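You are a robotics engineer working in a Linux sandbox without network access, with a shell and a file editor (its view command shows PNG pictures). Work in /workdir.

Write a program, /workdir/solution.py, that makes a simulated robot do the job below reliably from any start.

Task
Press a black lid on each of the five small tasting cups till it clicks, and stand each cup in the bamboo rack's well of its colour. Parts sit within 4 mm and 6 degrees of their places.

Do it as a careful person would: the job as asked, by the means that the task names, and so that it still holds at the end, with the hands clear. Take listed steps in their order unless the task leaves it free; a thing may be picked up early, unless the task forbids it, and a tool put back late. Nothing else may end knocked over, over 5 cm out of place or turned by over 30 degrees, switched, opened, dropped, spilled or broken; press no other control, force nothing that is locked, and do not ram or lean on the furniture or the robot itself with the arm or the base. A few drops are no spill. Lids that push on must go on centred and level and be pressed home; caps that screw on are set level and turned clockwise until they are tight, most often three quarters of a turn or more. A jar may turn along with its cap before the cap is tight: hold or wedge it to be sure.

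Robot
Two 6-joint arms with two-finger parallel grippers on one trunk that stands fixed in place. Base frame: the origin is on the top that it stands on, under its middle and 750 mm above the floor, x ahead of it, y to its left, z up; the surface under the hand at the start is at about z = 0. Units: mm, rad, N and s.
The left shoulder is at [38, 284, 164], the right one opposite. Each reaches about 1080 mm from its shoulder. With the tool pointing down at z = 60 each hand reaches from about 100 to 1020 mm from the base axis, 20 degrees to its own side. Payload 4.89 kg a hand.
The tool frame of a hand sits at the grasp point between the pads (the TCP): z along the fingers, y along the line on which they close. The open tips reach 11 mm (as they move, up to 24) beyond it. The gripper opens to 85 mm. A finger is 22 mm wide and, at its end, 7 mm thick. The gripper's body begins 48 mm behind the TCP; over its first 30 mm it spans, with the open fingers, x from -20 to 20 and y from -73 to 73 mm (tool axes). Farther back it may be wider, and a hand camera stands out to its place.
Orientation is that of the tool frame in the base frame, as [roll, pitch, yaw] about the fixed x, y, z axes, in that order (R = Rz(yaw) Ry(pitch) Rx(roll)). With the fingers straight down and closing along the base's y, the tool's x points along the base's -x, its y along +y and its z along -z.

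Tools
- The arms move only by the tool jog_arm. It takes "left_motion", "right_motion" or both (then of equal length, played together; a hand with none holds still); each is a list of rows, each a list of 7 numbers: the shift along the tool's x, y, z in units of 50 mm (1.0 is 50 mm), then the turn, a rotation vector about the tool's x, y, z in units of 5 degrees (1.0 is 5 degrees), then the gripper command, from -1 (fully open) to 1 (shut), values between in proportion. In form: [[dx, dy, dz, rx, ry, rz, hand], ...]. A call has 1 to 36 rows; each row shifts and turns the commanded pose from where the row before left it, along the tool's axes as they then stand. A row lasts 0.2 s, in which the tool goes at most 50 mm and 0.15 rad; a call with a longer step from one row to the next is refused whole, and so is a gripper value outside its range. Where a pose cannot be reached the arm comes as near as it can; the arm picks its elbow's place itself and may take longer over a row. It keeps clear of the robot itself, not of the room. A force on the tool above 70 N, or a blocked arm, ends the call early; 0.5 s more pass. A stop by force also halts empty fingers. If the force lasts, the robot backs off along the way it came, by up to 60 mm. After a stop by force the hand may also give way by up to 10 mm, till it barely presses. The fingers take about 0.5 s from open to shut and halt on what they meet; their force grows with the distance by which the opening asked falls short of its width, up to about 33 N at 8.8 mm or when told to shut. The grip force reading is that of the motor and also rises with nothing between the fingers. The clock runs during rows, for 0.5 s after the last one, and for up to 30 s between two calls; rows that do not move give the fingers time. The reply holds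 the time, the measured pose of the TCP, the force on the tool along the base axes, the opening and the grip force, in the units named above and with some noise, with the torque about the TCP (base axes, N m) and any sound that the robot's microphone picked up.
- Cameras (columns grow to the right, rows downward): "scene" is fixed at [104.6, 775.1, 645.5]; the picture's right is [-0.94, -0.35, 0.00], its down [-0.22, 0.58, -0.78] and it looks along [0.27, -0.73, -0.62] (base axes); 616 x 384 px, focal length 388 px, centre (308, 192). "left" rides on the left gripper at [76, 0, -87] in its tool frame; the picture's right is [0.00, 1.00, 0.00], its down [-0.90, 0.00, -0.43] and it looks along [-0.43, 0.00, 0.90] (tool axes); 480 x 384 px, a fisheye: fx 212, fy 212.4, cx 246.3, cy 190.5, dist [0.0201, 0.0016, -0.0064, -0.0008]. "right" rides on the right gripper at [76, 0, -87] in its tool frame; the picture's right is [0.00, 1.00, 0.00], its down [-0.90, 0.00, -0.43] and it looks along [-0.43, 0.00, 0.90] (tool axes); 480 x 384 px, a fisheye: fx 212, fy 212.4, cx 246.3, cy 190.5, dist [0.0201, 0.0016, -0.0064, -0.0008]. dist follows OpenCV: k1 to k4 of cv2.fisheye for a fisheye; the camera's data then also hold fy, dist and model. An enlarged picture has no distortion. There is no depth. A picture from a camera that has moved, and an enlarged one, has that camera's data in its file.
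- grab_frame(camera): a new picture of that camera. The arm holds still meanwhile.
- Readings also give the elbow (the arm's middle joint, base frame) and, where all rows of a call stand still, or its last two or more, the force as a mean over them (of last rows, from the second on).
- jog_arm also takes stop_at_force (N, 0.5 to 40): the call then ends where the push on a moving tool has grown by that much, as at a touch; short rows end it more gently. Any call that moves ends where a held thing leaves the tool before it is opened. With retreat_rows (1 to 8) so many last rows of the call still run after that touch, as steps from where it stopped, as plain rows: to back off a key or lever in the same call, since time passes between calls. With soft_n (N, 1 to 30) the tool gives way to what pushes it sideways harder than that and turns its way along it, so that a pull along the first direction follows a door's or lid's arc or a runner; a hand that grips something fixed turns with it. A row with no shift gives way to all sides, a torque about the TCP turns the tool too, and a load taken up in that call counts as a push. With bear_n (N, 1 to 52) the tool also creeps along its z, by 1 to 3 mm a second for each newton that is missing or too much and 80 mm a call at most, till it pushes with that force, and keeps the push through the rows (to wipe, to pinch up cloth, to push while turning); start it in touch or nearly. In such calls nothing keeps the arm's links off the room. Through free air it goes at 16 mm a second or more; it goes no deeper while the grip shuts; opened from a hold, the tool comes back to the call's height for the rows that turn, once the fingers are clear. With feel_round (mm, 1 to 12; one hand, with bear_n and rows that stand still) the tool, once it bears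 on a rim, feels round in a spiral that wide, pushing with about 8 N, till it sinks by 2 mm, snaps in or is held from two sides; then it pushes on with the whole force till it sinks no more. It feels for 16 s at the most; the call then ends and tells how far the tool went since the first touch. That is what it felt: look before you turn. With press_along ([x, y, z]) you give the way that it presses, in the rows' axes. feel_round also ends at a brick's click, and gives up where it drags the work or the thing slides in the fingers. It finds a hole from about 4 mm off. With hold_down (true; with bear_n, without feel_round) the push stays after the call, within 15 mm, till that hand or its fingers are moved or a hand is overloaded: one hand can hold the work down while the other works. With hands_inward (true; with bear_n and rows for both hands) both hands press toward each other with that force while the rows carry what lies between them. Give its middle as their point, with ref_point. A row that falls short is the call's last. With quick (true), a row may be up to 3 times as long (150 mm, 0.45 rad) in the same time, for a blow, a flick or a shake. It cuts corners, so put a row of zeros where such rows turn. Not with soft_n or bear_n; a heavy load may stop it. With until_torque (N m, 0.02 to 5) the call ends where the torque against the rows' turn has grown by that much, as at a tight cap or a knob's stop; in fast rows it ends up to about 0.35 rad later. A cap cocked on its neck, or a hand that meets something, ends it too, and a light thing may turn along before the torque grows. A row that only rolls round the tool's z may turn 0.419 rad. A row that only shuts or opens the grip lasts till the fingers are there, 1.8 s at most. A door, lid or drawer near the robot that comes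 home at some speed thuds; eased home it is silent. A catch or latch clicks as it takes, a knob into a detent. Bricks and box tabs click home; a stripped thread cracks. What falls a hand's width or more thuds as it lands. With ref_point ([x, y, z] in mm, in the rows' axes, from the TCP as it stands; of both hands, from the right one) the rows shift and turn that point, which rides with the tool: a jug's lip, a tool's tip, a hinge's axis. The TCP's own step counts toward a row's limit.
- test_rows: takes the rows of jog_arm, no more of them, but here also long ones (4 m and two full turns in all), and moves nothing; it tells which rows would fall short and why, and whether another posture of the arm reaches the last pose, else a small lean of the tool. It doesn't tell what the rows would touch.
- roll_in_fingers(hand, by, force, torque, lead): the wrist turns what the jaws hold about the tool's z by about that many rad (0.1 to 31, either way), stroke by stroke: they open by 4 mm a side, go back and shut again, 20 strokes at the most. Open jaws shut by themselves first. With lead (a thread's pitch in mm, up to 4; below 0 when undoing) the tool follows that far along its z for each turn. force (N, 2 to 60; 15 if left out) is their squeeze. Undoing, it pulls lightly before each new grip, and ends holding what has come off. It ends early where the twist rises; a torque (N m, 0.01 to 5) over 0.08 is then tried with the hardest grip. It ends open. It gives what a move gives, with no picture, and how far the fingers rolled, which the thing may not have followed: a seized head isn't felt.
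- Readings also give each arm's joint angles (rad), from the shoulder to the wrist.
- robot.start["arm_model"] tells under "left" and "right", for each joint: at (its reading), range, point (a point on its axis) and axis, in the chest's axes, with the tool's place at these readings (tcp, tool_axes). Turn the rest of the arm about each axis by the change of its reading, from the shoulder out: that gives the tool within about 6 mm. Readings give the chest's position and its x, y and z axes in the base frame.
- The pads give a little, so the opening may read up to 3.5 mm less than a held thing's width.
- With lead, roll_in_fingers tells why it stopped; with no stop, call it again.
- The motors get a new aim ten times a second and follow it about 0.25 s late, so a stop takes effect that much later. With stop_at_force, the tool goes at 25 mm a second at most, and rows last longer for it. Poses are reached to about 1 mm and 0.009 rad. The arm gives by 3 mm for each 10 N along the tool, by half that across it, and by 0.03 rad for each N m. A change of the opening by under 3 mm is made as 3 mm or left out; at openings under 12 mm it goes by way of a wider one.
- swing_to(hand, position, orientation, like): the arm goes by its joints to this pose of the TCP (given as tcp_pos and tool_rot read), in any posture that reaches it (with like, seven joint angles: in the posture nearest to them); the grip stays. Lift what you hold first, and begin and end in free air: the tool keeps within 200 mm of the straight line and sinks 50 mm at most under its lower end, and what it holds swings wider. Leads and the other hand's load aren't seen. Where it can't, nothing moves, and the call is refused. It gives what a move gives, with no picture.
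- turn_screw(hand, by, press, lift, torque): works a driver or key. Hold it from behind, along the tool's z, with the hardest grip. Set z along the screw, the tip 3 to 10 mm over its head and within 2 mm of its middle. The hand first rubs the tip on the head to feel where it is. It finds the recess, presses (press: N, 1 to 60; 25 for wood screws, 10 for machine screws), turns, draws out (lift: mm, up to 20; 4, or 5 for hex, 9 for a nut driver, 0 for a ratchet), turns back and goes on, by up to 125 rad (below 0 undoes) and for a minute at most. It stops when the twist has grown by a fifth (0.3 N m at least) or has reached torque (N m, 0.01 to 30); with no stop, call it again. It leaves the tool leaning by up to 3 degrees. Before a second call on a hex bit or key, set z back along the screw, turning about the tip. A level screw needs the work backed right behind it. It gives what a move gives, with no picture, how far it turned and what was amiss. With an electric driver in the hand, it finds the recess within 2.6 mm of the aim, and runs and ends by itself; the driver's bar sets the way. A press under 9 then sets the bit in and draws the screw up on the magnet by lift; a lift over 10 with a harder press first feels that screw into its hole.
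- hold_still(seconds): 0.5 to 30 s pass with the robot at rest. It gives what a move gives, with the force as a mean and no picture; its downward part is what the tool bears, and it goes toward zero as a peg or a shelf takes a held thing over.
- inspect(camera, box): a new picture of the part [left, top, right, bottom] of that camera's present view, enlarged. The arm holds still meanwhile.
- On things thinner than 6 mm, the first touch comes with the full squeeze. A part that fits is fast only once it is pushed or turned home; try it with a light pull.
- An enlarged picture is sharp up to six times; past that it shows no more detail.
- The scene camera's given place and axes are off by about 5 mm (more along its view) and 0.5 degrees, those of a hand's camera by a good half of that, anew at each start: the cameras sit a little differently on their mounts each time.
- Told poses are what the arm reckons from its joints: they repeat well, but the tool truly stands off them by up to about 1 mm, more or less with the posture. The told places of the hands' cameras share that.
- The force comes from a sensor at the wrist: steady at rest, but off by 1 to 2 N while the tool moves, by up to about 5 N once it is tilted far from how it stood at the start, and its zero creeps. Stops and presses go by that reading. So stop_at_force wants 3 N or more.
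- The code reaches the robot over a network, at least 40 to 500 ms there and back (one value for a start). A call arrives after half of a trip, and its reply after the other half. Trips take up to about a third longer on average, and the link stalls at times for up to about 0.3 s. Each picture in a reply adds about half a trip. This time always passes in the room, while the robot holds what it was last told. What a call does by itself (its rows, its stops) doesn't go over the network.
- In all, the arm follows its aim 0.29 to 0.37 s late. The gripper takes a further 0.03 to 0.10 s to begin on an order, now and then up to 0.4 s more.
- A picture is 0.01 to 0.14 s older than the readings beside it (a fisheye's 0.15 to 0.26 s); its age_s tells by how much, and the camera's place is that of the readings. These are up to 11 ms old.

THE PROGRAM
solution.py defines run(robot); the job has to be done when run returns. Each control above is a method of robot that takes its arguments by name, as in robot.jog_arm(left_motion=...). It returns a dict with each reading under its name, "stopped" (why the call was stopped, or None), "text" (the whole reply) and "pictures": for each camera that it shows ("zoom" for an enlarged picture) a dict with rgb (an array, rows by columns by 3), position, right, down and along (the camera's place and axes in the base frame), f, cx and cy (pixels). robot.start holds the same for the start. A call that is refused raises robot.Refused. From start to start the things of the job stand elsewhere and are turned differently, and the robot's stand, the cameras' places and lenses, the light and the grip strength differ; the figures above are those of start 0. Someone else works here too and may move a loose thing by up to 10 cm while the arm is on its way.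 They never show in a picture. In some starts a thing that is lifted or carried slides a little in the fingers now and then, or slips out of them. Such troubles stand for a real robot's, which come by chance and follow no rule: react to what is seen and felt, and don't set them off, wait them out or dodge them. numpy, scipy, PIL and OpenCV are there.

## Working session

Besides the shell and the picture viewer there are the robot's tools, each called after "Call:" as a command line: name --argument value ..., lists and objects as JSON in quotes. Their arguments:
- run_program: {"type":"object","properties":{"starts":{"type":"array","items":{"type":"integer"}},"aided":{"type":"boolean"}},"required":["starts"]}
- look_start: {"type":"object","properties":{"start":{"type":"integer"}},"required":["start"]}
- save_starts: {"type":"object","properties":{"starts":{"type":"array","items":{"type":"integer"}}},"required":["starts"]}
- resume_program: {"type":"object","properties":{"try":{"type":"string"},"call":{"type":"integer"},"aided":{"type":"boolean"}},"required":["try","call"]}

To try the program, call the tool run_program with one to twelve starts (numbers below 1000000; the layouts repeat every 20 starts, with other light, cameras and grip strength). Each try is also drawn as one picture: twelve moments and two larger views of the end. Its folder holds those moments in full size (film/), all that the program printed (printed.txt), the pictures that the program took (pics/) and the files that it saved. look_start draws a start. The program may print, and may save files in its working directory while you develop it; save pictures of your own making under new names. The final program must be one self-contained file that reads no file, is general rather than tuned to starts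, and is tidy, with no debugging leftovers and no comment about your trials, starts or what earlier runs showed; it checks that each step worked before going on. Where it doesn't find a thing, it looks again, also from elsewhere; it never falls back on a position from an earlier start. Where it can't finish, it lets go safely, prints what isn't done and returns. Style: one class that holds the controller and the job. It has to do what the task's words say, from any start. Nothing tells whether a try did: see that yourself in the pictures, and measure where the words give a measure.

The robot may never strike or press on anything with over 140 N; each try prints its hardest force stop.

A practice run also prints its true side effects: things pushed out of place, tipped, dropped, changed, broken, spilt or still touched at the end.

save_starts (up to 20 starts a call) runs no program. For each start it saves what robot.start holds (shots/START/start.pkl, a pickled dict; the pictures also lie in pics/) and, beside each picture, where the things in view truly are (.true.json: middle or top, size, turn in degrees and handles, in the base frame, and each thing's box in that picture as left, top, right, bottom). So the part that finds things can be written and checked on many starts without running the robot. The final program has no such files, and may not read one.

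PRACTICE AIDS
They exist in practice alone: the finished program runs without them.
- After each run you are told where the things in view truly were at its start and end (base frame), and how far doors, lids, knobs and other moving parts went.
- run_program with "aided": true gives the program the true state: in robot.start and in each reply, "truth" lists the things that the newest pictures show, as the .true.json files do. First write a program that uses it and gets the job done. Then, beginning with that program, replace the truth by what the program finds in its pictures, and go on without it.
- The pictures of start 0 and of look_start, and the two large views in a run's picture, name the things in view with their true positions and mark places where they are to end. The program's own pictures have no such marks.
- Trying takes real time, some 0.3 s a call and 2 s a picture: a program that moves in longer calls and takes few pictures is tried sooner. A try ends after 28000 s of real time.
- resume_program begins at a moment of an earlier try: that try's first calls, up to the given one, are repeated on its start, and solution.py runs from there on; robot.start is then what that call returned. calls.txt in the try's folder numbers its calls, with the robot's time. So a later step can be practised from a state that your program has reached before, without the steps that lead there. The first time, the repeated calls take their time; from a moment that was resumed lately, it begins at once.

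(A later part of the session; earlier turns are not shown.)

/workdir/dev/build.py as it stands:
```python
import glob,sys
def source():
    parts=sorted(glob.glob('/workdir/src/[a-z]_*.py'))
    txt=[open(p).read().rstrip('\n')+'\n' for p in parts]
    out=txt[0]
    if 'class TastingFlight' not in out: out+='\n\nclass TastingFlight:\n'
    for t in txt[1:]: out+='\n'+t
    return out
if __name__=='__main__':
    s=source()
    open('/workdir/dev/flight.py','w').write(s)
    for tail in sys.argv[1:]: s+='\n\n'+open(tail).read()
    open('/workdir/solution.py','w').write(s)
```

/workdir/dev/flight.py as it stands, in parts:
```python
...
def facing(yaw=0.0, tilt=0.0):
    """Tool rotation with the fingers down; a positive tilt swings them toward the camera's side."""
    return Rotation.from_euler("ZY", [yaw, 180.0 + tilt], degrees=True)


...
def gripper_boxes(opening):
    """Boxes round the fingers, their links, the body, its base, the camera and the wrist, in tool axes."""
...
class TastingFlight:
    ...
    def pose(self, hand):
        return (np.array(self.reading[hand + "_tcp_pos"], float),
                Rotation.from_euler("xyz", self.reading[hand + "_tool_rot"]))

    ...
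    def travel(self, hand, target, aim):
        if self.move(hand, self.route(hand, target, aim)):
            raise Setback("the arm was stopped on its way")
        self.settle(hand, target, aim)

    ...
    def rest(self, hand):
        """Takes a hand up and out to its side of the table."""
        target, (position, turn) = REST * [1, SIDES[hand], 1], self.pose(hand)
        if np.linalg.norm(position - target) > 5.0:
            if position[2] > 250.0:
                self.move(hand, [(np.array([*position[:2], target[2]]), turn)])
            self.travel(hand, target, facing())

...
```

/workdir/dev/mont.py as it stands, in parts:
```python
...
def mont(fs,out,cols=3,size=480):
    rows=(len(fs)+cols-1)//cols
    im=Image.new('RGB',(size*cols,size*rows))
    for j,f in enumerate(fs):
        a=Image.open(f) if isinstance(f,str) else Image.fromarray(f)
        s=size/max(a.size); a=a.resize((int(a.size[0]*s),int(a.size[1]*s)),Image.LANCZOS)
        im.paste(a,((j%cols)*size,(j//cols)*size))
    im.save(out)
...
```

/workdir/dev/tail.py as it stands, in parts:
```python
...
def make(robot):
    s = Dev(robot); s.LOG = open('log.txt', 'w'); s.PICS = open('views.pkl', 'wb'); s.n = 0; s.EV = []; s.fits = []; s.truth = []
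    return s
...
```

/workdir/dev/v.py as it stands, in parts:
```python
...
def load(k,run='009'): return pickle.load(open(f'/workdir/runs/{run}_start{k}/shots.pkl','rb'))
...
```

```bash
cd /workdir; for r in 020_start1 020_start4; do echo == $r; grep -v "look \|mv . shift\|mount" runs/$r/log.txt | cut -c1-175; done
```

```text
== 020_start1
   0.0 survey 
  95.0    examine p21 G [335.9 -60.   12. ] ax[0. 0.] q0.80 err[-1.1 -0.   0. ] t0 [31 35 34 35 74 80 79 80] 
 103.6    examine p23 Y [ 270.9 -148.    12. ] ax[0. 0.] q0.78 err[-1.1  0.   0. ] t0 [31 36 34 38 67 78 78 77] 
 117.3    examine p25 R [233.1 102.7  12. ] ax[0. 0.] q0.70 err[ 2.1 -0.3  0. ] t0 [35 33 38 28 65 70 72 67] 
 126.9    examine p27 None  [15 20 20 20 19 24 25 24] 
 136.7    examine p29 P [299.7 143.9  12. ] ax[0. 0.] q0.81 err[ 1.7 -0.1  0. ] t0 [27 37 37 37 73 81 75 86] 
 149.7    examine p31 lid [ 319.8 -323.    12. ] ax[0. 0.] q0.83 err[-1.2  0.  -0.5] t0 [49 62 70 54 77 83 83 82] 
 160.7    examine p33 lid [409.5 243.8  12. ] ax[0. 0.] q0.81 err[ 1.5 -0.2 -0.5] t0 [41 63 64 62 63 81 81 81] 
 171.7    examine p35 lid [ 438.  -286.8   12. ] ax[0. 0.] q0.85 err[-1.   0.2 -0.5] t0 [49 56 55 57 81 85 87 83] 
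 182.6    examine p37 lid [310.4 300.2  12. ] ax[0. 0.] q0.80 err[ 1.4  0.2 -0.5] t0 [55 69 72 65 64 80 75 85] 
 190.1    examine p39 lid [509.7 313.7  12. ] ax[0. 0.] q0.80 err[ 1.7 -0.3 -0.5] t0 [54 66 60 71 63 80 80 80] 
 201.5    examine p41 None  [34 36 32 39 40 42 43 41] 
 218.7    examine p43 None  [21 24 26 22 24 26 26 26] 
 234.9    examine p45 B [224.9 -65.1  12. ] ax[0. 0.] q0.83 err[-1.1 -0.1  0. ] t0 [32 30 29 32 72 83 84 82] 
 234.9 pick lid [ 319.8 -323.    12. ] ax[0. 0.] q0.83 
 234.9    choose right (array([ 318.6, -320.7,   36.2]), array([-60., -24.]), 'room 17.7')
 249.6      mv r f [318.6, -320.5, 36.1] F [-0.5, -0.8, -0.9] op 71.9 ask 72.0 0.0  
 251.8      mv r grip [318.6, -320.5, 36.1] F [-0.7, -0.9, -0.9] op 57.7 ask 53.5 19.9  
 254.1    choose right (array([ 298.9, -250.6,   43.4]), array([-30.,  72.]), 'room 6.8')
 259.5    look_in_hand p48 lid [ 277.2 -238.9  141.7] ax[ 86. -51.  -8.] q0.78 err[-1.3  0.3  0.1] t95 [78] lid [ 6.7 -0.3 23.9] ax[-39.  -1. -92.] q0.78
 259.5 lower right [ 277.6 -238.3   43. ] 47.0 6.0 -95.0 lid [ 6.7 -0.3 23.9] ax[-39.  -1. -92.] q0.78
 262.8    look_in_hand p49 lid [ 277.1 -238.1   51.2] ax[ 86. -51.  -8.] q0.77 err[-1.5  0.1 -0.4] t95 [77] lid [ 6.8 -0.5 24.4] ax[-39.  -1. -92.] q0.77
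 271.3      mv r lower [299.3, -251.0, 42.4] F [-1.8, 1.7, 6.3] op 57.7 ask 53.5 20.1 stopped in row 8 (right hand): the force on the tool changed 
 271.3    look_in_hand p50 lid [ 277.5 -238.6   41.2] ax[ 86. -51.  -8.] q0.79 err[-1.1  0.6 -0.5] t96 [79] lid [ 6.6 -0.2 24.3] ax[-39.  -1. -92.] q0.79
 273.9      mv r grip [299.3, -251.0, 42.4] F [-1.6, 1.5, 5.5] op 69.8 ask 69.0 0.1  
 283.8    examine p52 lid [ 307.8 -263.5   28. ] ax[  -0.   -0. -100.] q0.91 err[-0.2 -0.5  0.5] t180 [75 91 95 88 79 91 95 87] 
 283.8 ## turned lid [ 307.8 -263.5   28. ] ax[  -0.   -0. -100.] q0.91
 283.8 pick lid [ 307.8 -263.5   28. ] ax[  -0.   -0. -100.] q0.91 
 283.8    choose right (array([ 311.5, -267.3,   37.1]), array([135., -42.]), 'room 21.8')
 302.5      mv r f [310.7, -266.9, 35.3] F [-0.5, 1.3, 3.5] op 72.8 ask 72.0 0.0  
 304.4      mv r grip [310.7, -266.9, 35.3] F [-0.4, 1.0, 3.8] op 57.4 ask 53.5 19.2  
 306.8 put_down right lid [ 1.9 -0.  10.4] ax[67. -0. 74.] q0.60
 306.8    look_in_hand p55 lid [ 303.6 -259.8   50.4] ax[   0.    1. -100.] q0.78 err[-3.4  3.3 -1.1] t179 [78] lid [-0.9  0.  13.2] ax[66. -1. 75.] q0.78
 306.8    choose right (array([354.9,  49.6,  46.6]), array([ 45., -21.]), 'room 13.1')
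 314.5    look_in_hand p56 lid [359.5  53.7 132. ] ax[-23. -24. -94.] q0.82 err[ 1.7  2.8 -3.1] t160 [82] lid [-0.5  0.5 12.9] ax[66. -1. 75.] q0.82
 314.5 lower right [358.8  53.6  34.6] 38.556966205655144 6.0 160.0 lid [-0.5  0.5 12.9] ax[66. -1. 75.] q0.82
 317.8    look_in_hand p57 lid [358.6  53.3  43.6] ax[-24. -25. -94.] q0.85 err[ 1.9  2.4 -2.4] t160 [85] lid [-0.6  0.5 12.4] ax[66. -1. 75.] q0.85
 321.4      mv r lower [355.7, 48.9, 42.6] F [1.4, 1.2, 1.2] op 57.4 ask 53.5 19.0 stopped in row 10 (right hand): the force on the tool change 
 321.4    look_in_hand p58 lid [358.7  52.6  31.1] ax[-23. -25. -94.] q0.83 err[ 1.9  2.7 -2.9] t160 [83] lid [-0.3  0.6 12.4] ax[66. -1. 76.] q0.83
 324.0      mv r grip [355.6, 48.9, 42.6] F [1.3, 1.1, 0.5] op 69.8 ask 69.0 0.0  
 337.9    examine p60 lid [354.3  44.7  28. ] ax[  -0.   -0. -100.] q0.95 err[ 2.3 -0.3  0.5] t180 [55 95 92 98 25 31 27 34] 
 337.9 pick lid [354.3  44.7  28. ] ax[  -0.   -0. -100.] q0.95 
 337.9    choose left (array([354.3,  44.7,  37.4]), array([-45.,  -0.]), 'room 17.4')
 349.7      mv l f [353.0, 44.6, 36.0] F [-0.7, -0.1, 0.7] op 72.5 ask 72.0 0.1  
 351.6      mv l grip [353.0, 44.6, 36.2] F [-0.3, 0.3, 0.7] op 57.4 ask 53.5 19.6  
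 353.9 put_down left lid [-0.7  0.   9.7] ax[0.3 0. ] q0.87
 353.9    look_in_hand p63 lid [355.   45.2  50.3] ax[   1.    1. -100.] q0.91 err[ 2.1 -0.7 -1.2] t179 [91] lid [-0.6  0.9  9.7] ax[-0.3  0.7] q0.91
 353.9    choose left (array([ 336.8, -228.9,   37.7]), array([-15.,   0.]), 'room 32.0')
 358.9    look_in_hand p64 lid [ 337.2 -228.9  128.9] ax[  -0.    0. -100.] q0.89 err[ 1.2 -0.8 -0.6] t180 [89] lid [-1.   0.1 10.2] ax[-0.1  0.5] q0.89
 358.9 lower left [ 337.5 -228.2   28. ] 32.00000000000001 6.0 -180.0 lid [-1.   0.1 10.2] ax[-0.1  0.5] q0.89
 362.1    look_in_hand p65 lid [ 337.7 -228.2   36.8] ax[   1.    1. -100.] q0.88 err[ 1.7 -1.1 -0.7] t179 [88] lid [-0.8  0.3  9.9] ax[-0.4  0.6] q0.88
 365.4      mv l lower [337.0, -228.5, 36.2] F [-0.5, -0.2, 0.9] op 57.4 ask 53.5 19.5 stopped in row 8 (left hand): the force on the tool changed  
 365.4    look_in_hand p66 lid [ 338.1 -228.5   26.2] ax[   1.    0. -100.] q0.79 err[ 1.2 -0.4 -1.3] t179 [79] lid [-1.1  0.3 10. ] ax[-0.5  0.5] q0.79
 368.1      mv l grip [337.0, -228.6, 36.2] F [-0.4, -0.5, 0.3] op 69.1 ask 69.0 0.0  
 384.2    examine p68 lid [ 335.9 -227.8   28. ] ax[  -0.   -0. -100.] q0.93 err[-1.1  0.2  0.5] t180 [34 37 38 36 84 93 97 89] 
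 384.2 pick lid [ 335.9 -227.8   28. ] ax[  -0.   -0. -100.] q0.93 
 384.2    choose right (array([ 335.9, -233.1,   37.1]), array([ 90., -42.]), 'room 14.0')
 399.2      mv r f [335.3, -231.8, 35.3] F [2.0, 1.4, 2.9] op 72.5 ask 72.0 0.0  
 401.2      mv r grip [335.3, -231.8, 35.2] F [1.7, 1.3, 3.4] op 58.0 ask 53.5 19.5  
 403.5 put_down right lid [ 2.2 -0.   9.8] ax[68. -0. 74.] q0.69
 403.5    look_in_hand p71 lid [ 335.  -224.8   50.8] ax[  -0.   -0. -100.] q0.75 err[-0.   2.1 -0.7] t180 [75] lid [ 0.4  0.1 11.1] ax[67. -0. 74.] q0.75
 403.5    choose right (array([356.2,  50.8,  45. ]), array([ 45., -22.]), 'room 13.0')
 409.8    look_in_hand p72 lid [358.8  54.7 129.4] ax[-23. -24. -94.] q0.84 err[ 1.   2.9 -2.7] t160 [84] lid [ 0.1  0.8 12.4] ax[67. -1. 74.] q0.84
 409.8 lower right [358.8  53.6  34.6] 38.556966205655144 6.0 160.0 lid [ 0.1  0.8 12.4] ax[67. -1. 74.] q0.84
 413.1    look_in_hand p73 lid [359.6  53.5  43.9] ax[-24. -25. -94.] q0.86 err[ 1.8  2.7 -2.1] t160 [86] lid [-0.3  0.7 12.3] ax[67. -0. 74.] q0.86
 421.9      mv r lower [355.7, 49.3, 42.8] F [1.4, 0.6, 1.4] op 58.0 ask 53.5 20.0 stopped in row 10 (right hand): the force on the tool change 
 421.9    look_in_hand p74 lid [358.9  53.1  31.4] ax[-24. -25. -94.] q0.84 err[ 2.1  2.3 -2.6] t160 [84] lid [-0.4  0.4 12.4] ax[67. -1. 75.] q0.84
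 424.5      mv r grip [355.7, 49.3, 42.8] F [1.2, 0.2, 1.3] op 68.8 ask 69.0 0.1  
 438.3    examine p76 lid [353.9  45.   28. ] ax[  -0.   -0. -100.] q0.95 err[ 1.9 -1.   0.5] t180 [79 94 90 99 81 95 91 99] 
 438.3 ## after ['lid [353.9  45.   28. ] ax[  -0.   -0. -100.] q0.95']
 438.3 pick lid [409.5 243.8  12. ] ax[0. 0.] q0.81 
 438.3    choose left (array([405.2, 243.8,  36.2]), array([ -0., -30.]), 'room 19.9')
 452.2      mv l f [406.0, 243.9, 36.2] F [-1.6, 0.2, -0.5] op 72.5 ask 72.0 0.0  
 454.1      mv l grip [406.0, 243.9, 36.1] F [-1.3, 0.2, -0.7] op 58.0 ask 53.5 19.8  
 456.5    choose left (array([ 311. , -242. ,   44.6]), array([15., 66.]), 'room 13.5')
 462.0    look_in_hand p79 lid [ 290.6 -248.   140.7] ax[96. 25. -9.] q0.75 err[-0.1 -0.2 -1.9] t96 [75] lid [ 7.4  0.2 21.2] ax[-49.  -1. -87.] q0.75
 462.0 lower left [ 287.6 -248.3   43. ] 47.0 6.0 -95.0 lid [ 7.4  0.2 21.2] ax[-49.  -1. -87.] q0.75
 465.2    look_in_hand p80 lid [ 287.5 -248.8   51.7] ax[96. 26. -9.] q0.73 err[-0.3  0.1 -2. ] t96 [73] lid [ 7.4  0.1 21.8] ax[-49.  -0. -87.] q0.73
 468.1      mv l lower [309.0, -242.8, 47.5] F [1.8, 0.2, 3.1] op 58.0 ask 53.5 20.3 stopped in row 6 (left hand): the force on the tool changed  
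 468.1    look_in_hand p81 lid [ 286.8 -249.    45.1] ax[96. 26. -8.] q0.74 err[ 0.1 -0.  -1.5] t95 [74] lid [ 7.5 -0.1 21.9] ax[-49.  -1. -87.] q0.74
 470.8      mv l grip [309.2, -243.0, 47.5] F [2.8, -1.1, 2.1] op 68.8 ask 69.0 0.0  
 484.9    examine p83 lid [ 322.2 -238.8   28. ] ax[  -0.   -0. -100.] q0.96 err[-0.8  0.2  0.5] t180 [89 95 98 93 84 95 98 93] 
 484.9 ## turned lid [ 322.2 -238.8   28. ] ax[  -0.   -0. -100.] q0.96
 484.9 pick lid [353.9  45.   28. ] ax[  -0.   -0. -100.] q0.95 
 492.2    choose left (array([353.9,  45. ,  37.4]), array([30., -0.]), 'room 13.9')
 500.1 recover 
 503.6      mv l grip [353.6, 44.5, 57.1] F [-0.1, 0.2, 0.0] op 80.0 ask 79.9 0.0  
 506.8 survey 
 548.0    examine p100 G [335.7 -60.   12. ] ax[0. 0.] q0.81 err[-1.3 -0.   0. ] t0 [30 33 34 31 75 81 79 82] 
 554.9    examine p102 Y [ 270.9 -147.8   12. ] ax[0. 0.] q0.79 err[-1.1  0.2  0. ] t0 [34 35 35 34 73 79 79 79] 
 567.5    examine p104 R [233.  102.3  12. ] ax[0. 0.] q0.69 err[ 2.  -0.7  0. ] t0 [30 34 32 36 67 69 66 72] 
 574.0    examine p106 P [300.1 143.7  12. ] ax[0. 0.] q0.79 err[ 2.1 -0.3  0. ] t0 [33 35 37 32 66 79 81 78] 
 586.1    examine p108 B [224.9 -65.1  12. ] ax[0. 0.] q0.81 err[-1.1 -0.1  0. ] t0 [31 34 34 34 80 81 80 82] 
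 593.8    examine p110 lid [ 437.7 -286.9   12. ] ax[0. 0.] q0.85 err[-1.3  0.1 -0.5] t0 [80 80 85 84 86] 
 603.9    examine p112 lid [310.4 300.1  12. ] ax[0. 0.] q0.81 err[ 1.4  0.1 -0.5] t0 [62 63 81 79 83] 
 611.0    examine p114 lid [509.9 313.7  12. ] ax[0. 0.] q0.81 err[ 1.9 -0.3 -0.5] t0 [71 70 81 81 80] 
 618.5    examine p116 None  [31 36 34 37 32 34 32 36] 
 632.7    examine p118 lid [ 322.3 -238.8   28. ] ax[  -0.   -0. -100.] q0.92 err[-0.7  0.2  0.5] t180 [84 81 92 98 86] 
 644.6    examine p120 lid [282.8  13.   28. ] ax[  -0.   -0. -100.] q0.93 err[ 1.8 -1.   0.5] t180 [34 36 35 36 73 93 88 98] 
 650.8 pick lid [ 438.  -286.8   12. ] ax[0. 0.] q0.85 
 650.8    choose right (array([ 433.7, -286.8,   36.2]), array([ -0., -30.]), 'room 7.0')
 660.9      mv r f [434.0, -287.3, 36.3] F [1.6, -0.1, -0.3] op 71.9 ask 72.0 0.0  
 663.0      mv r grip [434.0, -287.3, 36.4] F [1.6, 0.2, -0.3] op 56.7 ask 53.5 21.0  
 665.3    choose right None
== 020_start4
   0.0 survey 
  73.0    examine p21 G [ 239.3 -156.4   12. ] ax[0. 0.] q0.81 err[ 0.3 -0.4  0. ] t0 [29 32 43 22 65 81 81 81] 
  84.1    examine p23 None  [35 31 35 27 32 42 44 41] 
  96.7    examine p25 R [242.8 255.5  12. ] ax[0. 0.] q0.85 err[-0.2  0.5  0. ] t0 [27 26 29 24 72 85 85 85] 
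 107.1    examine p27 B [301.9 -59.4  12. ] ax[0. 0.] q0.80 err[-0.1 -0.4  0. ] t0 [35 38 36 40 77 80 78 82] 
 118.7    examine p29 P [198.5 156.5  12. ] ax[0. 0.] q0.86 err[-0.5  0.5  0. ] t0 [37 31 24 38 83 86 89 84] 
 125.1    examine p31 lid [357.4 294.5  12. ] ax[0. 0.] q0.87 err[-0.6  0.5 -0.5] t0 [44 65 65 65 84 87 87 87] 
 133.2    examine p33 lid [ 417.1 -319.6   12. ] ax[0. 0.] q0.84 err[ 0.1 -0.6 -0.5] t0 [50 66 74 59 79 84 85 84] 
 138.6    examine p35 lid [198.9 -59.4  12. ] ax[0. 0.] q0.82 err[-0.1 -0.4 -0.5] t0 [53 65 63 66 76 82 85 80] 
 149.5    examine p37 lid [481.5 310.6  12. ] ax[0. 0.] q0.82 err[-0.5  0.6 -0.5] t0 [54 56 49 64 81 82 83 81] 
 155.3    examine p39 lid [188.5 361.6  12. ] ax[0. 0.] q0.65 err[-0.5  0.6 -0.5] t0 [45 56 59 52 65 65 69 61] 
 163.2    examine p41 None  [37 43 41 45 45 41 36 47] 
 172.1    examine p43 Y [ 284.2 -316.8   12. ] ax[0. 0.] q0.84 err[ 0.2 -0.8  0. ] t0 [26 31 33 29 79 84 80 89] 
 177.8 pick lid [357.4 294.5  12. ] ax[0. 0.] q0.87 
 177.8    choose left (array([356.1, 292.3,  36.2]), array([ 60., -24.]), 'room 15.1')
 185.6      mv l f [356.3, 291.8, 36.2] F [-0.1, -2.3, 0.5] op 72.5 ask 72.0 0.2  
 187.5      mv l grip [356.5, 291.7, 36.2] F [0.0, -2.4, 0.4] op 57.1 ask 53.5 18.8  
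 189.3    choose left (array([238.9,  37.4,  43.5]), array([-135.,   71.]), 'room 4.0')
 197.2    look_in_hand p46 lid [255.3  55.5 141.7] ax[-72. -69.  -7.] q0.77 err[-1.1  0.3 -0.9] t95 [77] lid [ 6.2 -0.5 22.8] ax[-40.  -1. -92.] q0.77
 197.2 lower left [256.3  54.8  43. ] 47.0 6.0 -95.0 lid [ 6.2 -0.5 22.8] ax[-40.  -1. -92.] q0.77
 199.4    look_in_hand p47 lid [256.6  55.4  52.3] ax[-71. -70.  -9.] q0.84 err[-0.7  0.2 -0.4] t96 [84] lid [ 6.5 -0.5 23.2] ax[-40.  -1. -92.] q0.84
 205.3      mv l lower [238.7, 37.6, 43.9] F [-0.5, -4.9, -0.3] op 57.1 ask 53.5 18.7 stopped in row 7 (left hand): the force on the tool changed  
 205.3    look_in_hand p48 lid [255.3  54.8  42.6] ax[-71. -69.  -9.] q0.74 err[-0.   0.6 -0. ] t96 [74] lid [ 6.3 -0.6 23.1] ax[-40.  -1. -92.] q0.74
 206.9      mv l grip [238.7, 37.6, 43.9] F [-0.6, -5.4, -0.9] op 69.6 ask 69.0 0.1  
 217.1    examine p50 lid [228.1  27.5  28. ] ax[  -0.   -0. -100.] q0.90 err[0.1 0.5 0.5] t180 [86 90 96 83 87 90 96 85] 
 217.1 ## turned lid [228.1  27.5  28. ] ax[  -0.   -0. -100.] q0.90
 217.1 pick lid [228.1  27.5  28. ] ax[  -0.   -0. -100.] q0.90 
 217.1    choose left (array([231.8,  31.3,  37.1]), array([-135.,  -42.]), 'room 13.2')
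 232.1      mv l f [230.2, 28.8, 35.8] F [-0.7, 2.5, -0.5] op 72.5 ask 72.0 0.1  
 233.8      mv l grip [230.2, 28.9, 35.8] F [-0.4, 2.5, -0.2] op 57.1 ask 53.5 17.4  
 235.7 put_down left lid [ 3.3 -0.  11.1] ax[68.  0. 73.] q0.67
 235.7    look_in_hand p54 lid [225.   24.4  49.6] ax[   1.   -0. -100.] q0.81 err[-2.9 -2.6 -0.9] t179 [81] lid [ 1.4 -0.4 12. ] ax[68.  2. 74.] q0.81
 235.7    choose left (array([330.5, 252.9,  39.2]), array([75., 74.]), 'room 5.7')
 245.0    look_in_hand p55 lid [327.3 242.2 138.9] ax[-25. -85.  45.] q0.74 err[-0.6 -2.2 -3.7] t63 [74] lid [ 0.5  0.3 11.2] ax[68.  2. 74.] q0.74
 245.0 lower left [327.8 241.3  37.3] 41.344954717777306 6.0 63.0 lid [ 0.5  0.3 11.2] ax[68.  2. 74.] q0.74
 247.2    look_in_hand p56 lid [328.  241.6  46.5] ax[-25. -86.  45.] q0.78 err[-0.9 -1.8 -4.1] t63 [78] lid [ 0.1  0.2 11.2] ax[68.  2. 74.] q0.78
 249.2      mv l lower [331.2, 251.9, 40.7] F [-0.2, 3.3, -2.2] op 57.1 ask 53.5 18.0 stopped in row 7 (left hand): the force on the tool changed  
 249.2    look_in_hand p57 lid [328.  241.1  37.6] ax[-25. -86.  45.] q0.78 err[-0.9 -2.3 -4. ] t63 [78] lid [ 0.1  0.3 11.7] ax[68.  2. 74.] q0.78
 250.8      mv l grip [331.2, 251.9, 40.7] F [-0.4, 3.6, -2.2] op 69.1 ask 69.0 0.1  
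 260.0    examine p59 lid [333.6 259.8  12. ] ax[0. 0.] q0.84 err[-0.4  0.8 -0.5] t0 [55 62 62 62 82 84 82 85] 
 260.0 ## after []
 263.4 pick lid [ 417.1 -319.6   12. ] ax[0. 0.] q0.84 
 263.4    choose right (array([ 413.3, -317.5,   36.2]), array([-30., -30.]), 'room 12.5')
 274.4      mv r f [414.2, -317.5, 36.4] F [0.3, -0.2, 0.2] op 72.0 ask 72.0 0.1  
 276.1      mv r grip [414.2, -317.4, 36.5] F [0.7, 0.1, 0.4] op 58.0 ask 53.5 18.4  
 278.0    choose right (array([230.3,  51.2,  44.9]), array([15., 66.]), 'room 19.4')
 283.1    look_in_hand p62 lid [205.8  43.3 140.5] ax[96. 26. -8.] q0.76 err[-0.  -0.7 -1.1] t95 [76] lid [ 8.7 -0.6 23.5] ax[-48.  -0. -87.] q0.76
 283.1 lower right [206.3  44.8  43. ] 47.0 6.0 -95.0 lid [ 8.7 -0.6 23.5] ax[-48.  -0. -87.] q0.76
 285.2    look_in_hand p63 lid [206.6  45.2  51.9] ax[96. 26. -9.] q0.76 err[-0.2 -0.9 -0.7] t96 [76] lid [ 8.8 -0.5 23.4] ax[-48.  -0. -87.] q0.76
 287.6      mv r lower [230.3, 52.0, 42.3] F [0.1, 0.4, 0.0] op 58.0 ask 53.5 17.8 stopped in row 9 (right hand): the force on the tool changed 
 287.6    look_in_hand p64 lid [206.4  44.8  40.7] ax[96. 26. -8.] q0.78 err[-0.3 -0.3 -0.9] t96 [78] lid [ 8.7 -0.7 23.4] ax[-48.  -0. -88.] q0.78
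 289.2      mv r grip [230.4, 52.0, 42.3] F [0.5, 0.6, -1.3] op 68.8 ask 69.0 0.0  
 301.5    examine p66 lid [243.4  57.2  28. ] ax[  -0.   -0. -100.] q0.94 err[-0.6  0.2  0.5] t180 [90 94 89 98 90 94 89 98] 
 301.5 ## turned lid [243.4  57.2  28. ] ax[  -0.   -0. -100.] q0.94
 301.5 pick lid [243.4  57.2  28. ] ax[  -0.   -0. -100.] q0.94 
 301.5    choose left (array([253.4,  57.2,  33.9]), array([-0., 66.]), 'room 7.3')
 316.1      mv l f [253.4, 57.4, 45.9] F [-0.8, 1.6, -0.7] op 72.5 ask 72.0 0.1 stopped in row 4 (left hand): the force on the tool changed  
 316.1 !! pick the fingers met something on their way down pic 68 ['lid [243.3  57.2  26.3] ax[   1.   -0. -100.] q0.99']
 316.1 recover 
 317.6      mv l grip [253.4, 57.4, 45.9] F [-0.8, 1.8, -0.9] op 80.4 ask 80.5 0.1  
 320.3 survey 
 348.6    examine p82 G [ 239.3 -156.6   12. ] ax[0. 0.] q0.80 err[ 0.3 -0.6  0. ] t0 [33 36 36 36 84 80 77 82] 
 357.4    examine p84 R [242.5 255.6  12. ] ax[0. 0.] q0.87 err[-0.5  0.6  0. ] t0 [30 30 29 30 86 87 93 81] 
 366.8    examine p86 B [302.2 -59.4  12. ] ax[0. 0.] q0.82 err[ 0.2 -0.4  0. ] t0 [31 34 35 34 80 82 80 83] 
 378.0    examine p88 P [198.7 156.7  12. ] ax[0. 0.] q0.80 err[-0.3  0.7  0. ] t0 [28 29 32 27 74 80 83 77] 
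 387.4    examine p90 Y [ 284.3 -316.7   12. ] ax[0. 0.] q0.86 err[ 0.3 -0.7  0. ] t0 [28 34 29 38 75 86 89 83] 
 391.9    examine p92 lid [199.1 -59.2  12. ] ax[0. 0.] q0.82 err[ 0.1 -0.2 -0.5] t0 [78 78 82 84 80] 
 400.7    examine p94 lid [480.8 310.8  12. ] ax[0. 0.] q0.82 err[-1.2  0.8 -0.5] t0 [74 74 82 82 83] 
 406.2    examine p96 lid [188.3 361.7  12. ] ax[0. 0.] q0.68 err[-0.7  0.7 -0.5] t0 [58 58 68 74 63] 
 410.7    examine p98 lid [333.5 259.7  12. ] ax[0. 0.] q0.84 err[-0.5  0.7 -0.5] t0 [74 75 84 83 86] 
 415.2    examine p100 lid [243.3  57.1  28. ] ax[  -0.   -0. -100.] q0.94 err[-0.7  0.1  0.5] t180 [86 85 94 90 97] 
 419.4 pick lid [198.9 -59.4  12. ] ax[0. 0.] q0.82 
 419.4    choose right (array([197.8, -55.3,  36.2]), array([-75., -30.]), 'room 6.8')
 429.1      mv r f [198.0, -55.9, 36.8] F [0.1, 0.8, -0.6] op 72.0 ask 72.0 0.1  
 430.8      mv r grip [197.9, -55.7, 37.1] F [0.0, 0.7, -0.7] op 57.6 ask 53.5 17.9  
 432.7    choose right (array([ 349.1, -237.9,   45.1]), array([-30.,  65.]), 'room 12.8')
 437.8    look_in_hand p103 lid [ 327.5 -225.1  142.7] ax[ 86. -50.  -8.] q0.65 err[ 0.   0.1 -0.9] t95 [65] lid [ 8.7 -0.3 23.5] ax[-48.   0. -88.] q0.65
 437.8 lower right [ 326.7 -224.9   43. ] 47.0 6.0 -95.0 lid [ 8.7 -0.3 23.5] ax[-48.   0. -88.] q0.65
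 440.0    look_in_hand p104 lid [ 326.6 -224.7   52. ] ax[ 86. -50.  -9.] q0.68 err[ 0.1  0.5 -0.7] t96 [68] lid [ 8.8 -0.2 23.5] ax[-48.   0. -87.] q0.68
 442.4      mv r lower [348.5, -237.2, 42.0] F [-0.1, 0.0, 0.2] op 57.6 ask 53.5 17.6 stopped in row 9 (right hand): the force on the tool changed 
 442.4    look_in_hand p105 lid [ 327.  -224.9   40.6] ax[ 86. -50.  -9.] q0.79 err[ 0.5  0.4 -1.1] t96 [79] lid [ 8.8 -0.2 23.2] ax[-49.   1. -87.] q0.79
 443.9      mv r grip [348.6, -237.2, 42.0] F [0.3, 0.0, -0.1] op 69.6 ask 69.0 0.1  
 451.5    examine p107 lid [ 357.3 -249.8   28. ] ax[  -0.   -0. -100.] q0.95 err[ 0.3 -0.8  0.5] t180 [90 95 99 91 89 95 99 91] 
 451.5 ## turned lid [ 357.3 -249.8   28. ] ax[  -0.   -0. -100.] q0.95
 451.5 pick lid [243.3  57.1  28. ] ax[  -0.   -0. -100.] q0.94 
 457.8    choose left (array([253.2,  57.1,  33.9]), array([-0., 66.]), 'room 7.8')
 468.3      mv l f [252.9, 57.5, 46.3] F [-0.5, 1.5, -0.7] op 72.5 ask 72.0 0.0 stopped in row 4 (left hand): the force on the tool changed  
 468.3 !! pick the fingers met something on their way down pic 109 ['lid [243.1  57.   26.3] ax[   0.   -0. -100.] q0.98']
 468.3 recover 
 469.8      mv l grip [252.9, 57.5, 46.4] F [-0.3, 1.5, -0.5] op 80.4 ask 80.5 0.0  
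 472.5 survey 
 501.5    examine p123 G [ 239.2 -156.7   12. ] ax[0. 0.] q0.79 err[ 0.2 -0.7  0. ] t0 [31 34 32 36 84 79 79 80] 
 510.1    examine p125 R [242.4 255.5  12. ] ax[0. 0.] q0.82 err[-0.6  0.5  0. ] t0 [29 32 30 34 80 82 85 80] 
 519.6    examine p127 B [302.  -59.3  12. ] ax[0. 0.] q0.84 err[ 0.  -0.3  0. ] t0 [35 39 38 40 79 84 85 82] 
 530.8    examine p129 P [198.6 156.5  12. ] ax[0. 0.] q0.80 err[-0.4  0.5  0. ] t0 [31 30 33 28 78 80 81 78] 
 540.4    examine p131 Y [ 284.2 -316.6   12. ] ax[0. 0.] q0.86 err[ 0.2 -0.6  0. ] t0 [32 34 32 36 82 86 90 81] 
 544.8    examine p133 None  [11 10  6 14 11 11 11 12] 
 555.9    examine p135 lid [481.4 310.6  12. ] ax[0. 0.] q0.83 err[-0.6  0.6 -0.5] t0 [82 81 83 83 84] 
 561.2    examine p137 lid [188.4 361.5  12. ] ax[0. 0.] q0.64 err[-0.6  0.5 -0.5] t0 [61 60 64 68 60] 
 565.8    examine p139 lid [333.7 259.7  12. ] ax[0. 0.] q0.83 err[-0.3  0.7 -0.5] t0 [81 81 83 81 85] 
 570.3    examine p141 lid [243.3  57.3  28. ] ax[  -0.   -0. -100.] q0.93 err[-0.7  0.3  0.5] t180 [71 68 93 88 98] 
 579.5    examine p143 lid [ 357.4 -249.7   28. ] ax[  -0.   -0. -100.] q0.93 err[ 0.4 -0.7  0.5] t180 [83 85 93 99 87] 
```

```bash
cd /workdir; cat > dev/shape.py <<'E'

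def run(robot):
    s = make(robot); s.board = np.array([388., -26, 0]); s.rack = np.array([458., -26, 0]); out = []
    s.rest('right')
    cam = np.array(robot.start['pictures']['scene']['position'])
    for yaw, tilt, at in ((20, 70, (300, 300, 300)), (20, 0, (400, 300, 200)), (-70, 0, (400, 300, 200)), (-150, 60, (550, 300, 300))):
        s.travel('left', np.array(at, float), facing(yaw, tilt))
        p, t = s.pose('left'); q = robot.start['pictures']['scene']; c = p + t.apply([0, 0, -130]) - q['position']
        u, v = q['cx'] + q['f'] * (c @ q['right']) / (c @ q['along']), q['cy'] + q['f'] * (c @ q['down']) / (c @ q['along'])
        r = robot.inspect(camera='scene', box=[int(max(u - 150, 0)), int(max(v - 150, 0)), int(min(u + 150, 616)), int(min(v + 150, 384))])
        out.append((r['pictures']['zoom'], p, t.as_matrix()))
    pickle.dump(out, open('shape.pkl', 'wb'))
E
python3 dev/build.py dev/tail.py dev/shape.py
```

```text
(no output)
```

Call:
run_program --starts '[1]' --aided true

```text
start 1: the program ran to its end; ended at 24 s after 10 calls; force stops 0; side effects: none; picture: runs/021_start1/film.png
truly, at the start (base frame, mm): green tasting cup middle [337.0, -60.0, 44.0], turned 131.0 degrees; yellow tasting cup middle [272.0, -148.0, 44.0], turned 27.0 degrees; red tasting cup middle [231.0, 103.0, 44.0], turned 30.0 degrees; blue tasting cup middle [226.0, -65.0, 44.0], turned 121.0 degrees; purple tasting cup middle [298.0, 144.0, 44.0], turned 162.0 degrees; small sip lid middle [408.0, 244.0, 20.0], turned -90.0 degrees; small sip lid middle [508.0, 314.0, 20.0], turned -65.0 degrees; small sip lid middle [321.0, -323.0, 20.0], turned -123.0 degrees; small sip lid middle [439.0, -287.0, 20.0], turned 124.0 degrees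; small sip lid middle [309.0, 300.0, 20.0], turned -21.0 degrees; tasting flight leaflet middle [671.0, -85.0, 133.0], turned -87.0 degrees; sip flap middle [791.0, 188.0, 162.0], turned to 0.0 degrees (shut 0.0, open 184.0); cup lid middle [789.0, 215.0, 153.0], turned 4.0 degrees; sip flap middle [798.0, 318.0, 162.0], turned to 0.0 degrees (shut 0.0, open 184.0); cup lid middle [794.0, 345.0, 153.0], turned 7.0 degrees; bamboo tasting rack middle [458.0, -26.0, 25.0], turned -90.0 degrees
truly, at the end (base frame, mm): green tasting cup middle [337.0, -60.0, 44.0], turned 131.0 degrees; yellow tasting cup middle [272.0, -148.0, 44.0], turned 27.0 degrees; red tasting cup middle [231.0, 103.0, 44.0], turned 30.0 degrees; blue tasting cup middle [226.0, -65.0, 44.0], turned 121.0 degrees; purple tasting cup middle [298.0, 144.0, 44.0], turned 162.0 degrees; small sip lid middle [408.0, 244.0, 20.0], turned -90.0 degrees; small sip lid middle [508.0, 314.0, 20.0], turned -65.0 degrees; small sip lid middle [321.0, -323.0, 20.0], turned -123.0 degrees; small sip lid middle [439.0, -287.0, 20.0], turned 124.0 degrees; small sip lid middle [309.0, 300.0, 20.0], turned -21.0 degrees; sip flap middle [798.0, 318.0, 162.0], turned to 0.0 degrees (shut 0.0, open 184.0); cup lid middle [794.0, 345.0, 153.0], turned 7.0 degrees; cup lid middle [789.0, 215.0, 153.0], turned 4.0 degrees; sip flap middle [791.0, 188.0, 162.0], turned to 0.0 degrees (shut 0.0, open 184.0); paper cup middle [794.0, 345.0, 75.0], turned 7.0 degrees; paper cup middle [789.0, 215.0, 75.0], turned 4.0 degrees
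truly, parts that move: sip flap turns from 0 (shut) to 184 (open) degrees: 0 at the start, 0 to 0 on the way, 0 at the end; sip flap turns from 0 (shut) to 184 (open) degrees: 0 at the start, 0 to 0 on the way, 0 at the end; sip flap turns from 0 (shut) to 184 (open) degrees: 0 at the start, 0 to 0 on the way, 0 at the end
```

```bash
cd /workdir/dev; cat > t22.py <<'E'
from rv import *
O=pickle.load(open(glob.glob('/workdir/runs/021*/shape.pkl')[0],'rb')); ims=[]
for q,p,R in O:
    im=cv2.resize((255*(q['rgb']/255.)**.6).astype(np.uint8),None,fx=2,fy=2,interpolation=cv2.INTER_CUBIC)
    def px(P):
        c=p+np.array(P)@R.T-q['position']; return tuple((2*np.array([q['cx']+q['f']*(c@q['right'])/(c@q['along']),q['cy']+q['f']*(c@q['down'])/(c@q['along'])])).astype(int))
    for lo,hi in gripper_boxes(85)[4:]:
        c=[(lo[0],0,lo[2]),(hi[0],0,lo[2]),(hi[0],0,hi[2]),(lo[0],0,hi[2])]
        for a,b in zip(c,c[1:]+c[:1]): cv2.line(im,px(a),px(b),(0,255,0),1)
    ims.append(im)
mont(ims,'/workdir/pics/a.png',2,800)
E
python3 t22.py
```

```text
(no output)
```

View /workdir/pics/a.png

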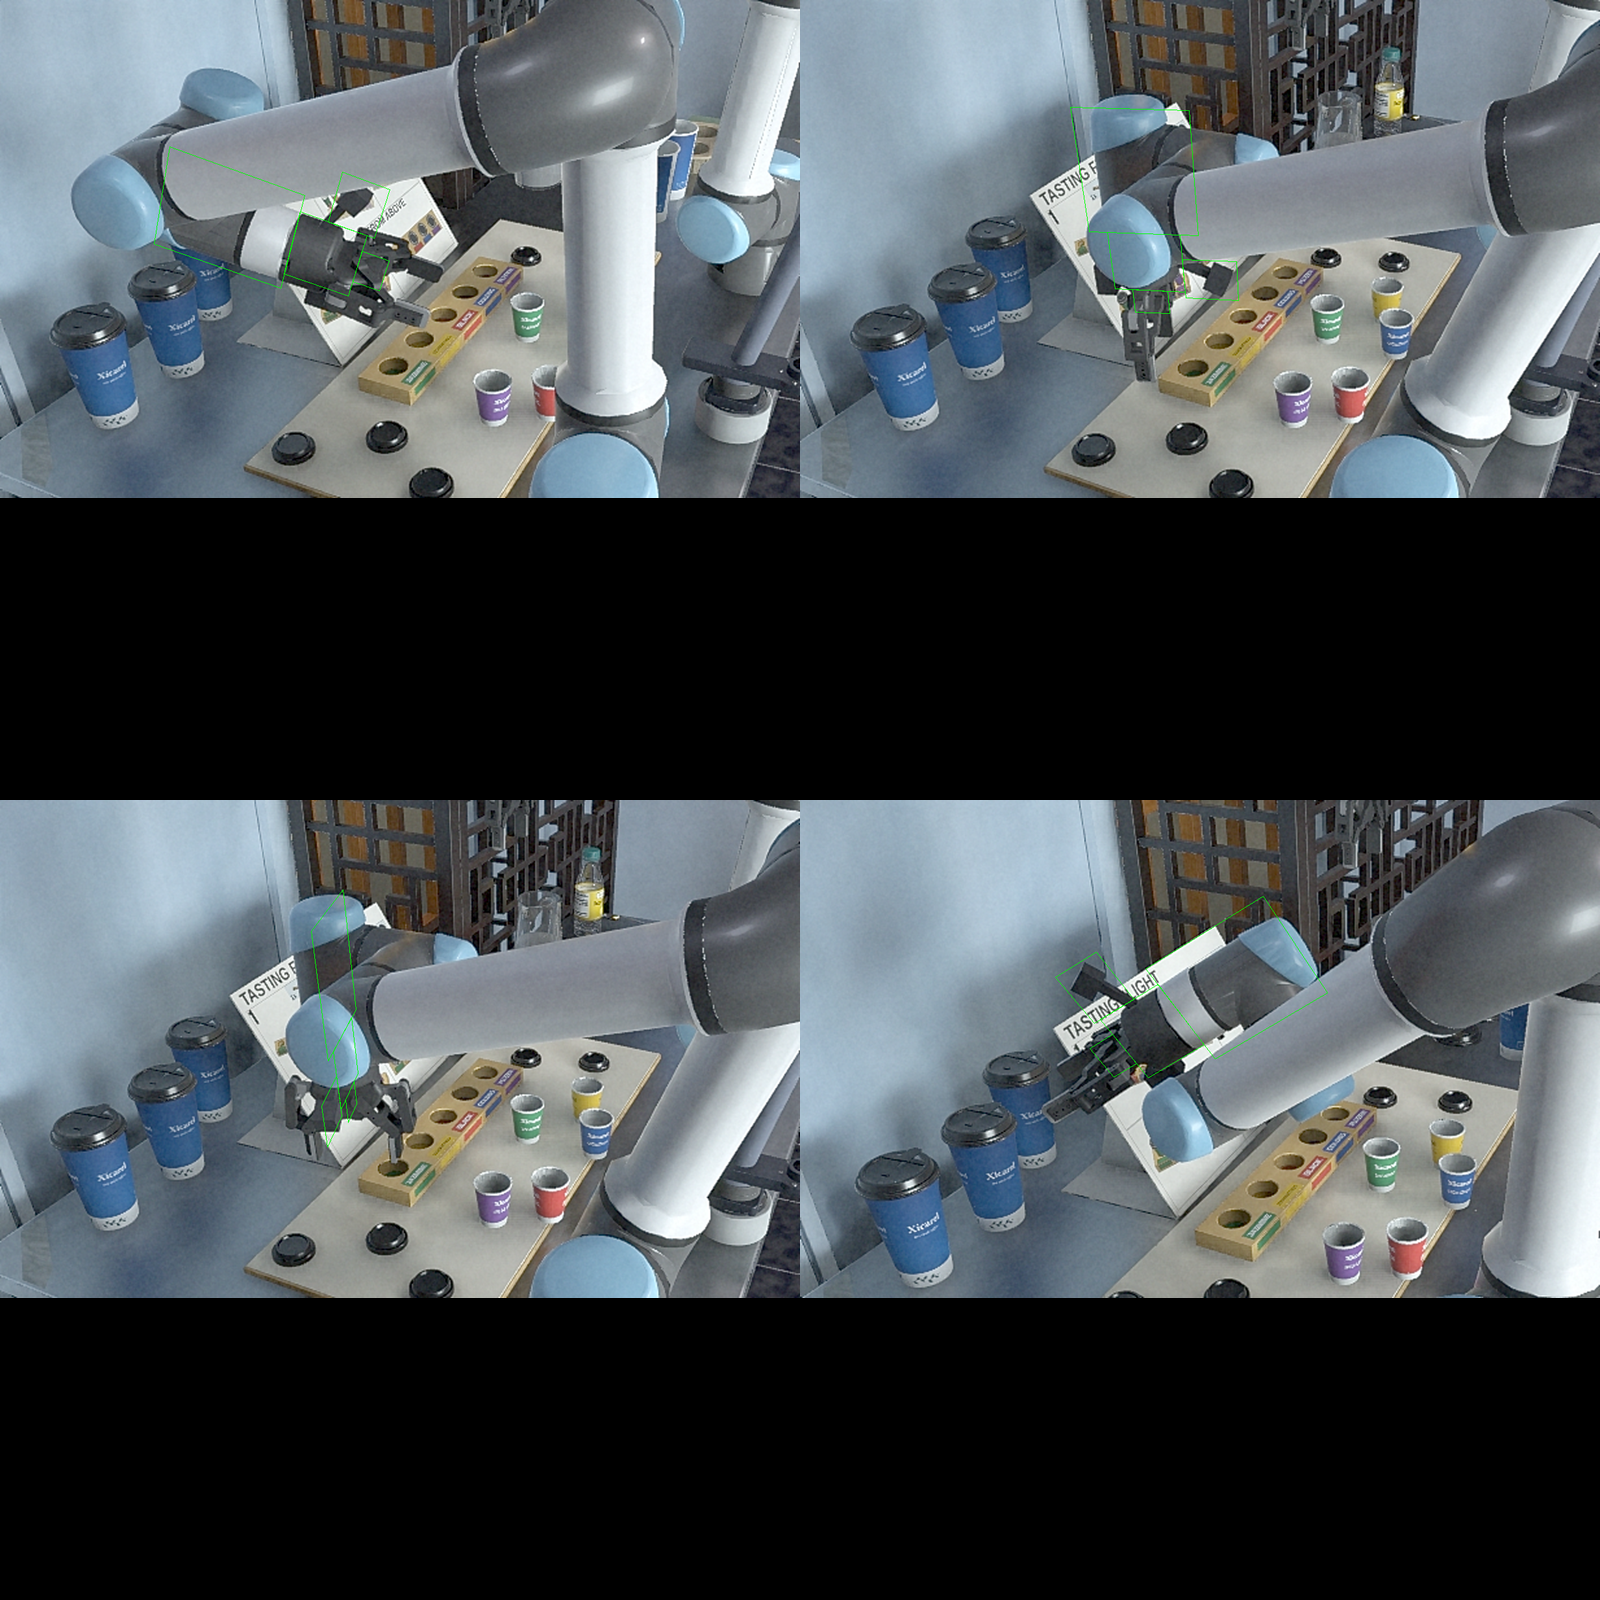

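```bash
cd /workdir; python3 - <<'E'
import pickle,numpy as np,glob
np.set_printoptions(suppress=True,precision=2)
s=pickle.load(open(sorted(glob.glob('shots/*/start.pkl'))[0],'rb'))
for h in ('left','right'):
    m=s['arm_model'][h]; print(h)
    for i in range(len(m['at'])): print(m['at'][i],m['range'][i],m['point'][i],m['axis'][i])
    print(m['tcp'],m['tool_axes'])
E
```

```text
left
0.15987 [-2.96706, 2.96706] [60.0, 420.0, 0.0] [0.0, 0.0, -1.0]
-0.01012 [-1.65806, 1.95477] [38.0, 283.8, 0.0] [0.1592, 0.9873, 0.0]
0.0 [0.0, 0.0] [38.0, 283.8, 0.0] [0.0, 0.0, 0.0]
1.56399 [0.03491, 2.86234] [54.7, 413.8, 425.0] [0.1592, 0.9873, 0.0]
1.55422 [-1.15192, 4.76475] [441.6, 351.4, 431.6] [-0.1592, -0.9873, 0.0]
1.57149 [-2.96706, 2.96706] [421.4, 226.0, 431.6] [0.9873, -0.1592, 0.0004]
0.16092 [-3.05433, 3.05433] [520.2, 210.1, 331.7] [-0.0005, -0.0006, 1.0]
[520.2, 210.2, 189.6] [[-1.0, -0.0011, -0.0005], [-0.0011, 1.0, 0.0006], [0.0005, 0.0006, -1.0]]
right
0.20892 [-2.96706, 2.96706] [60.0, -420.0, 0.0] [0.0, 0.0, 1.0]
0.20612 [-1.65806, 1.95477] [31.4, -285.0, 0.0] [-0.2074, 0.9783, 0.0]
0.0 [0.0, 0.0] [31.4, -285.0, 0.0] [0.0, 0.0, 0.0]
1.39382 [0.03491, 2.86234] [143.7, -395.1, 416.0] [-0.2074, 0.9783, 0.0]
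1.60012 [-1.15192, 4.76475] [527.0, -313.8, 404.6] [0.2074, -0.9783, 0.0]
1.57045 [-2.96706, 2.96706] [500.6, -189.6, 404.6] [-0.9783, -0.2074, -0.0001]
0.20961 [-3.05433, 3.05433] [598.5, -168.8, 304.6] [0.0001, 0.0003, -1.0]
[598.5, -168.8, 162.5] [[-1.0, 0.0006, -0.0001], [0.0006, 1.0, 0.0003], [0.0001, 0.0003, -1.0]]
```

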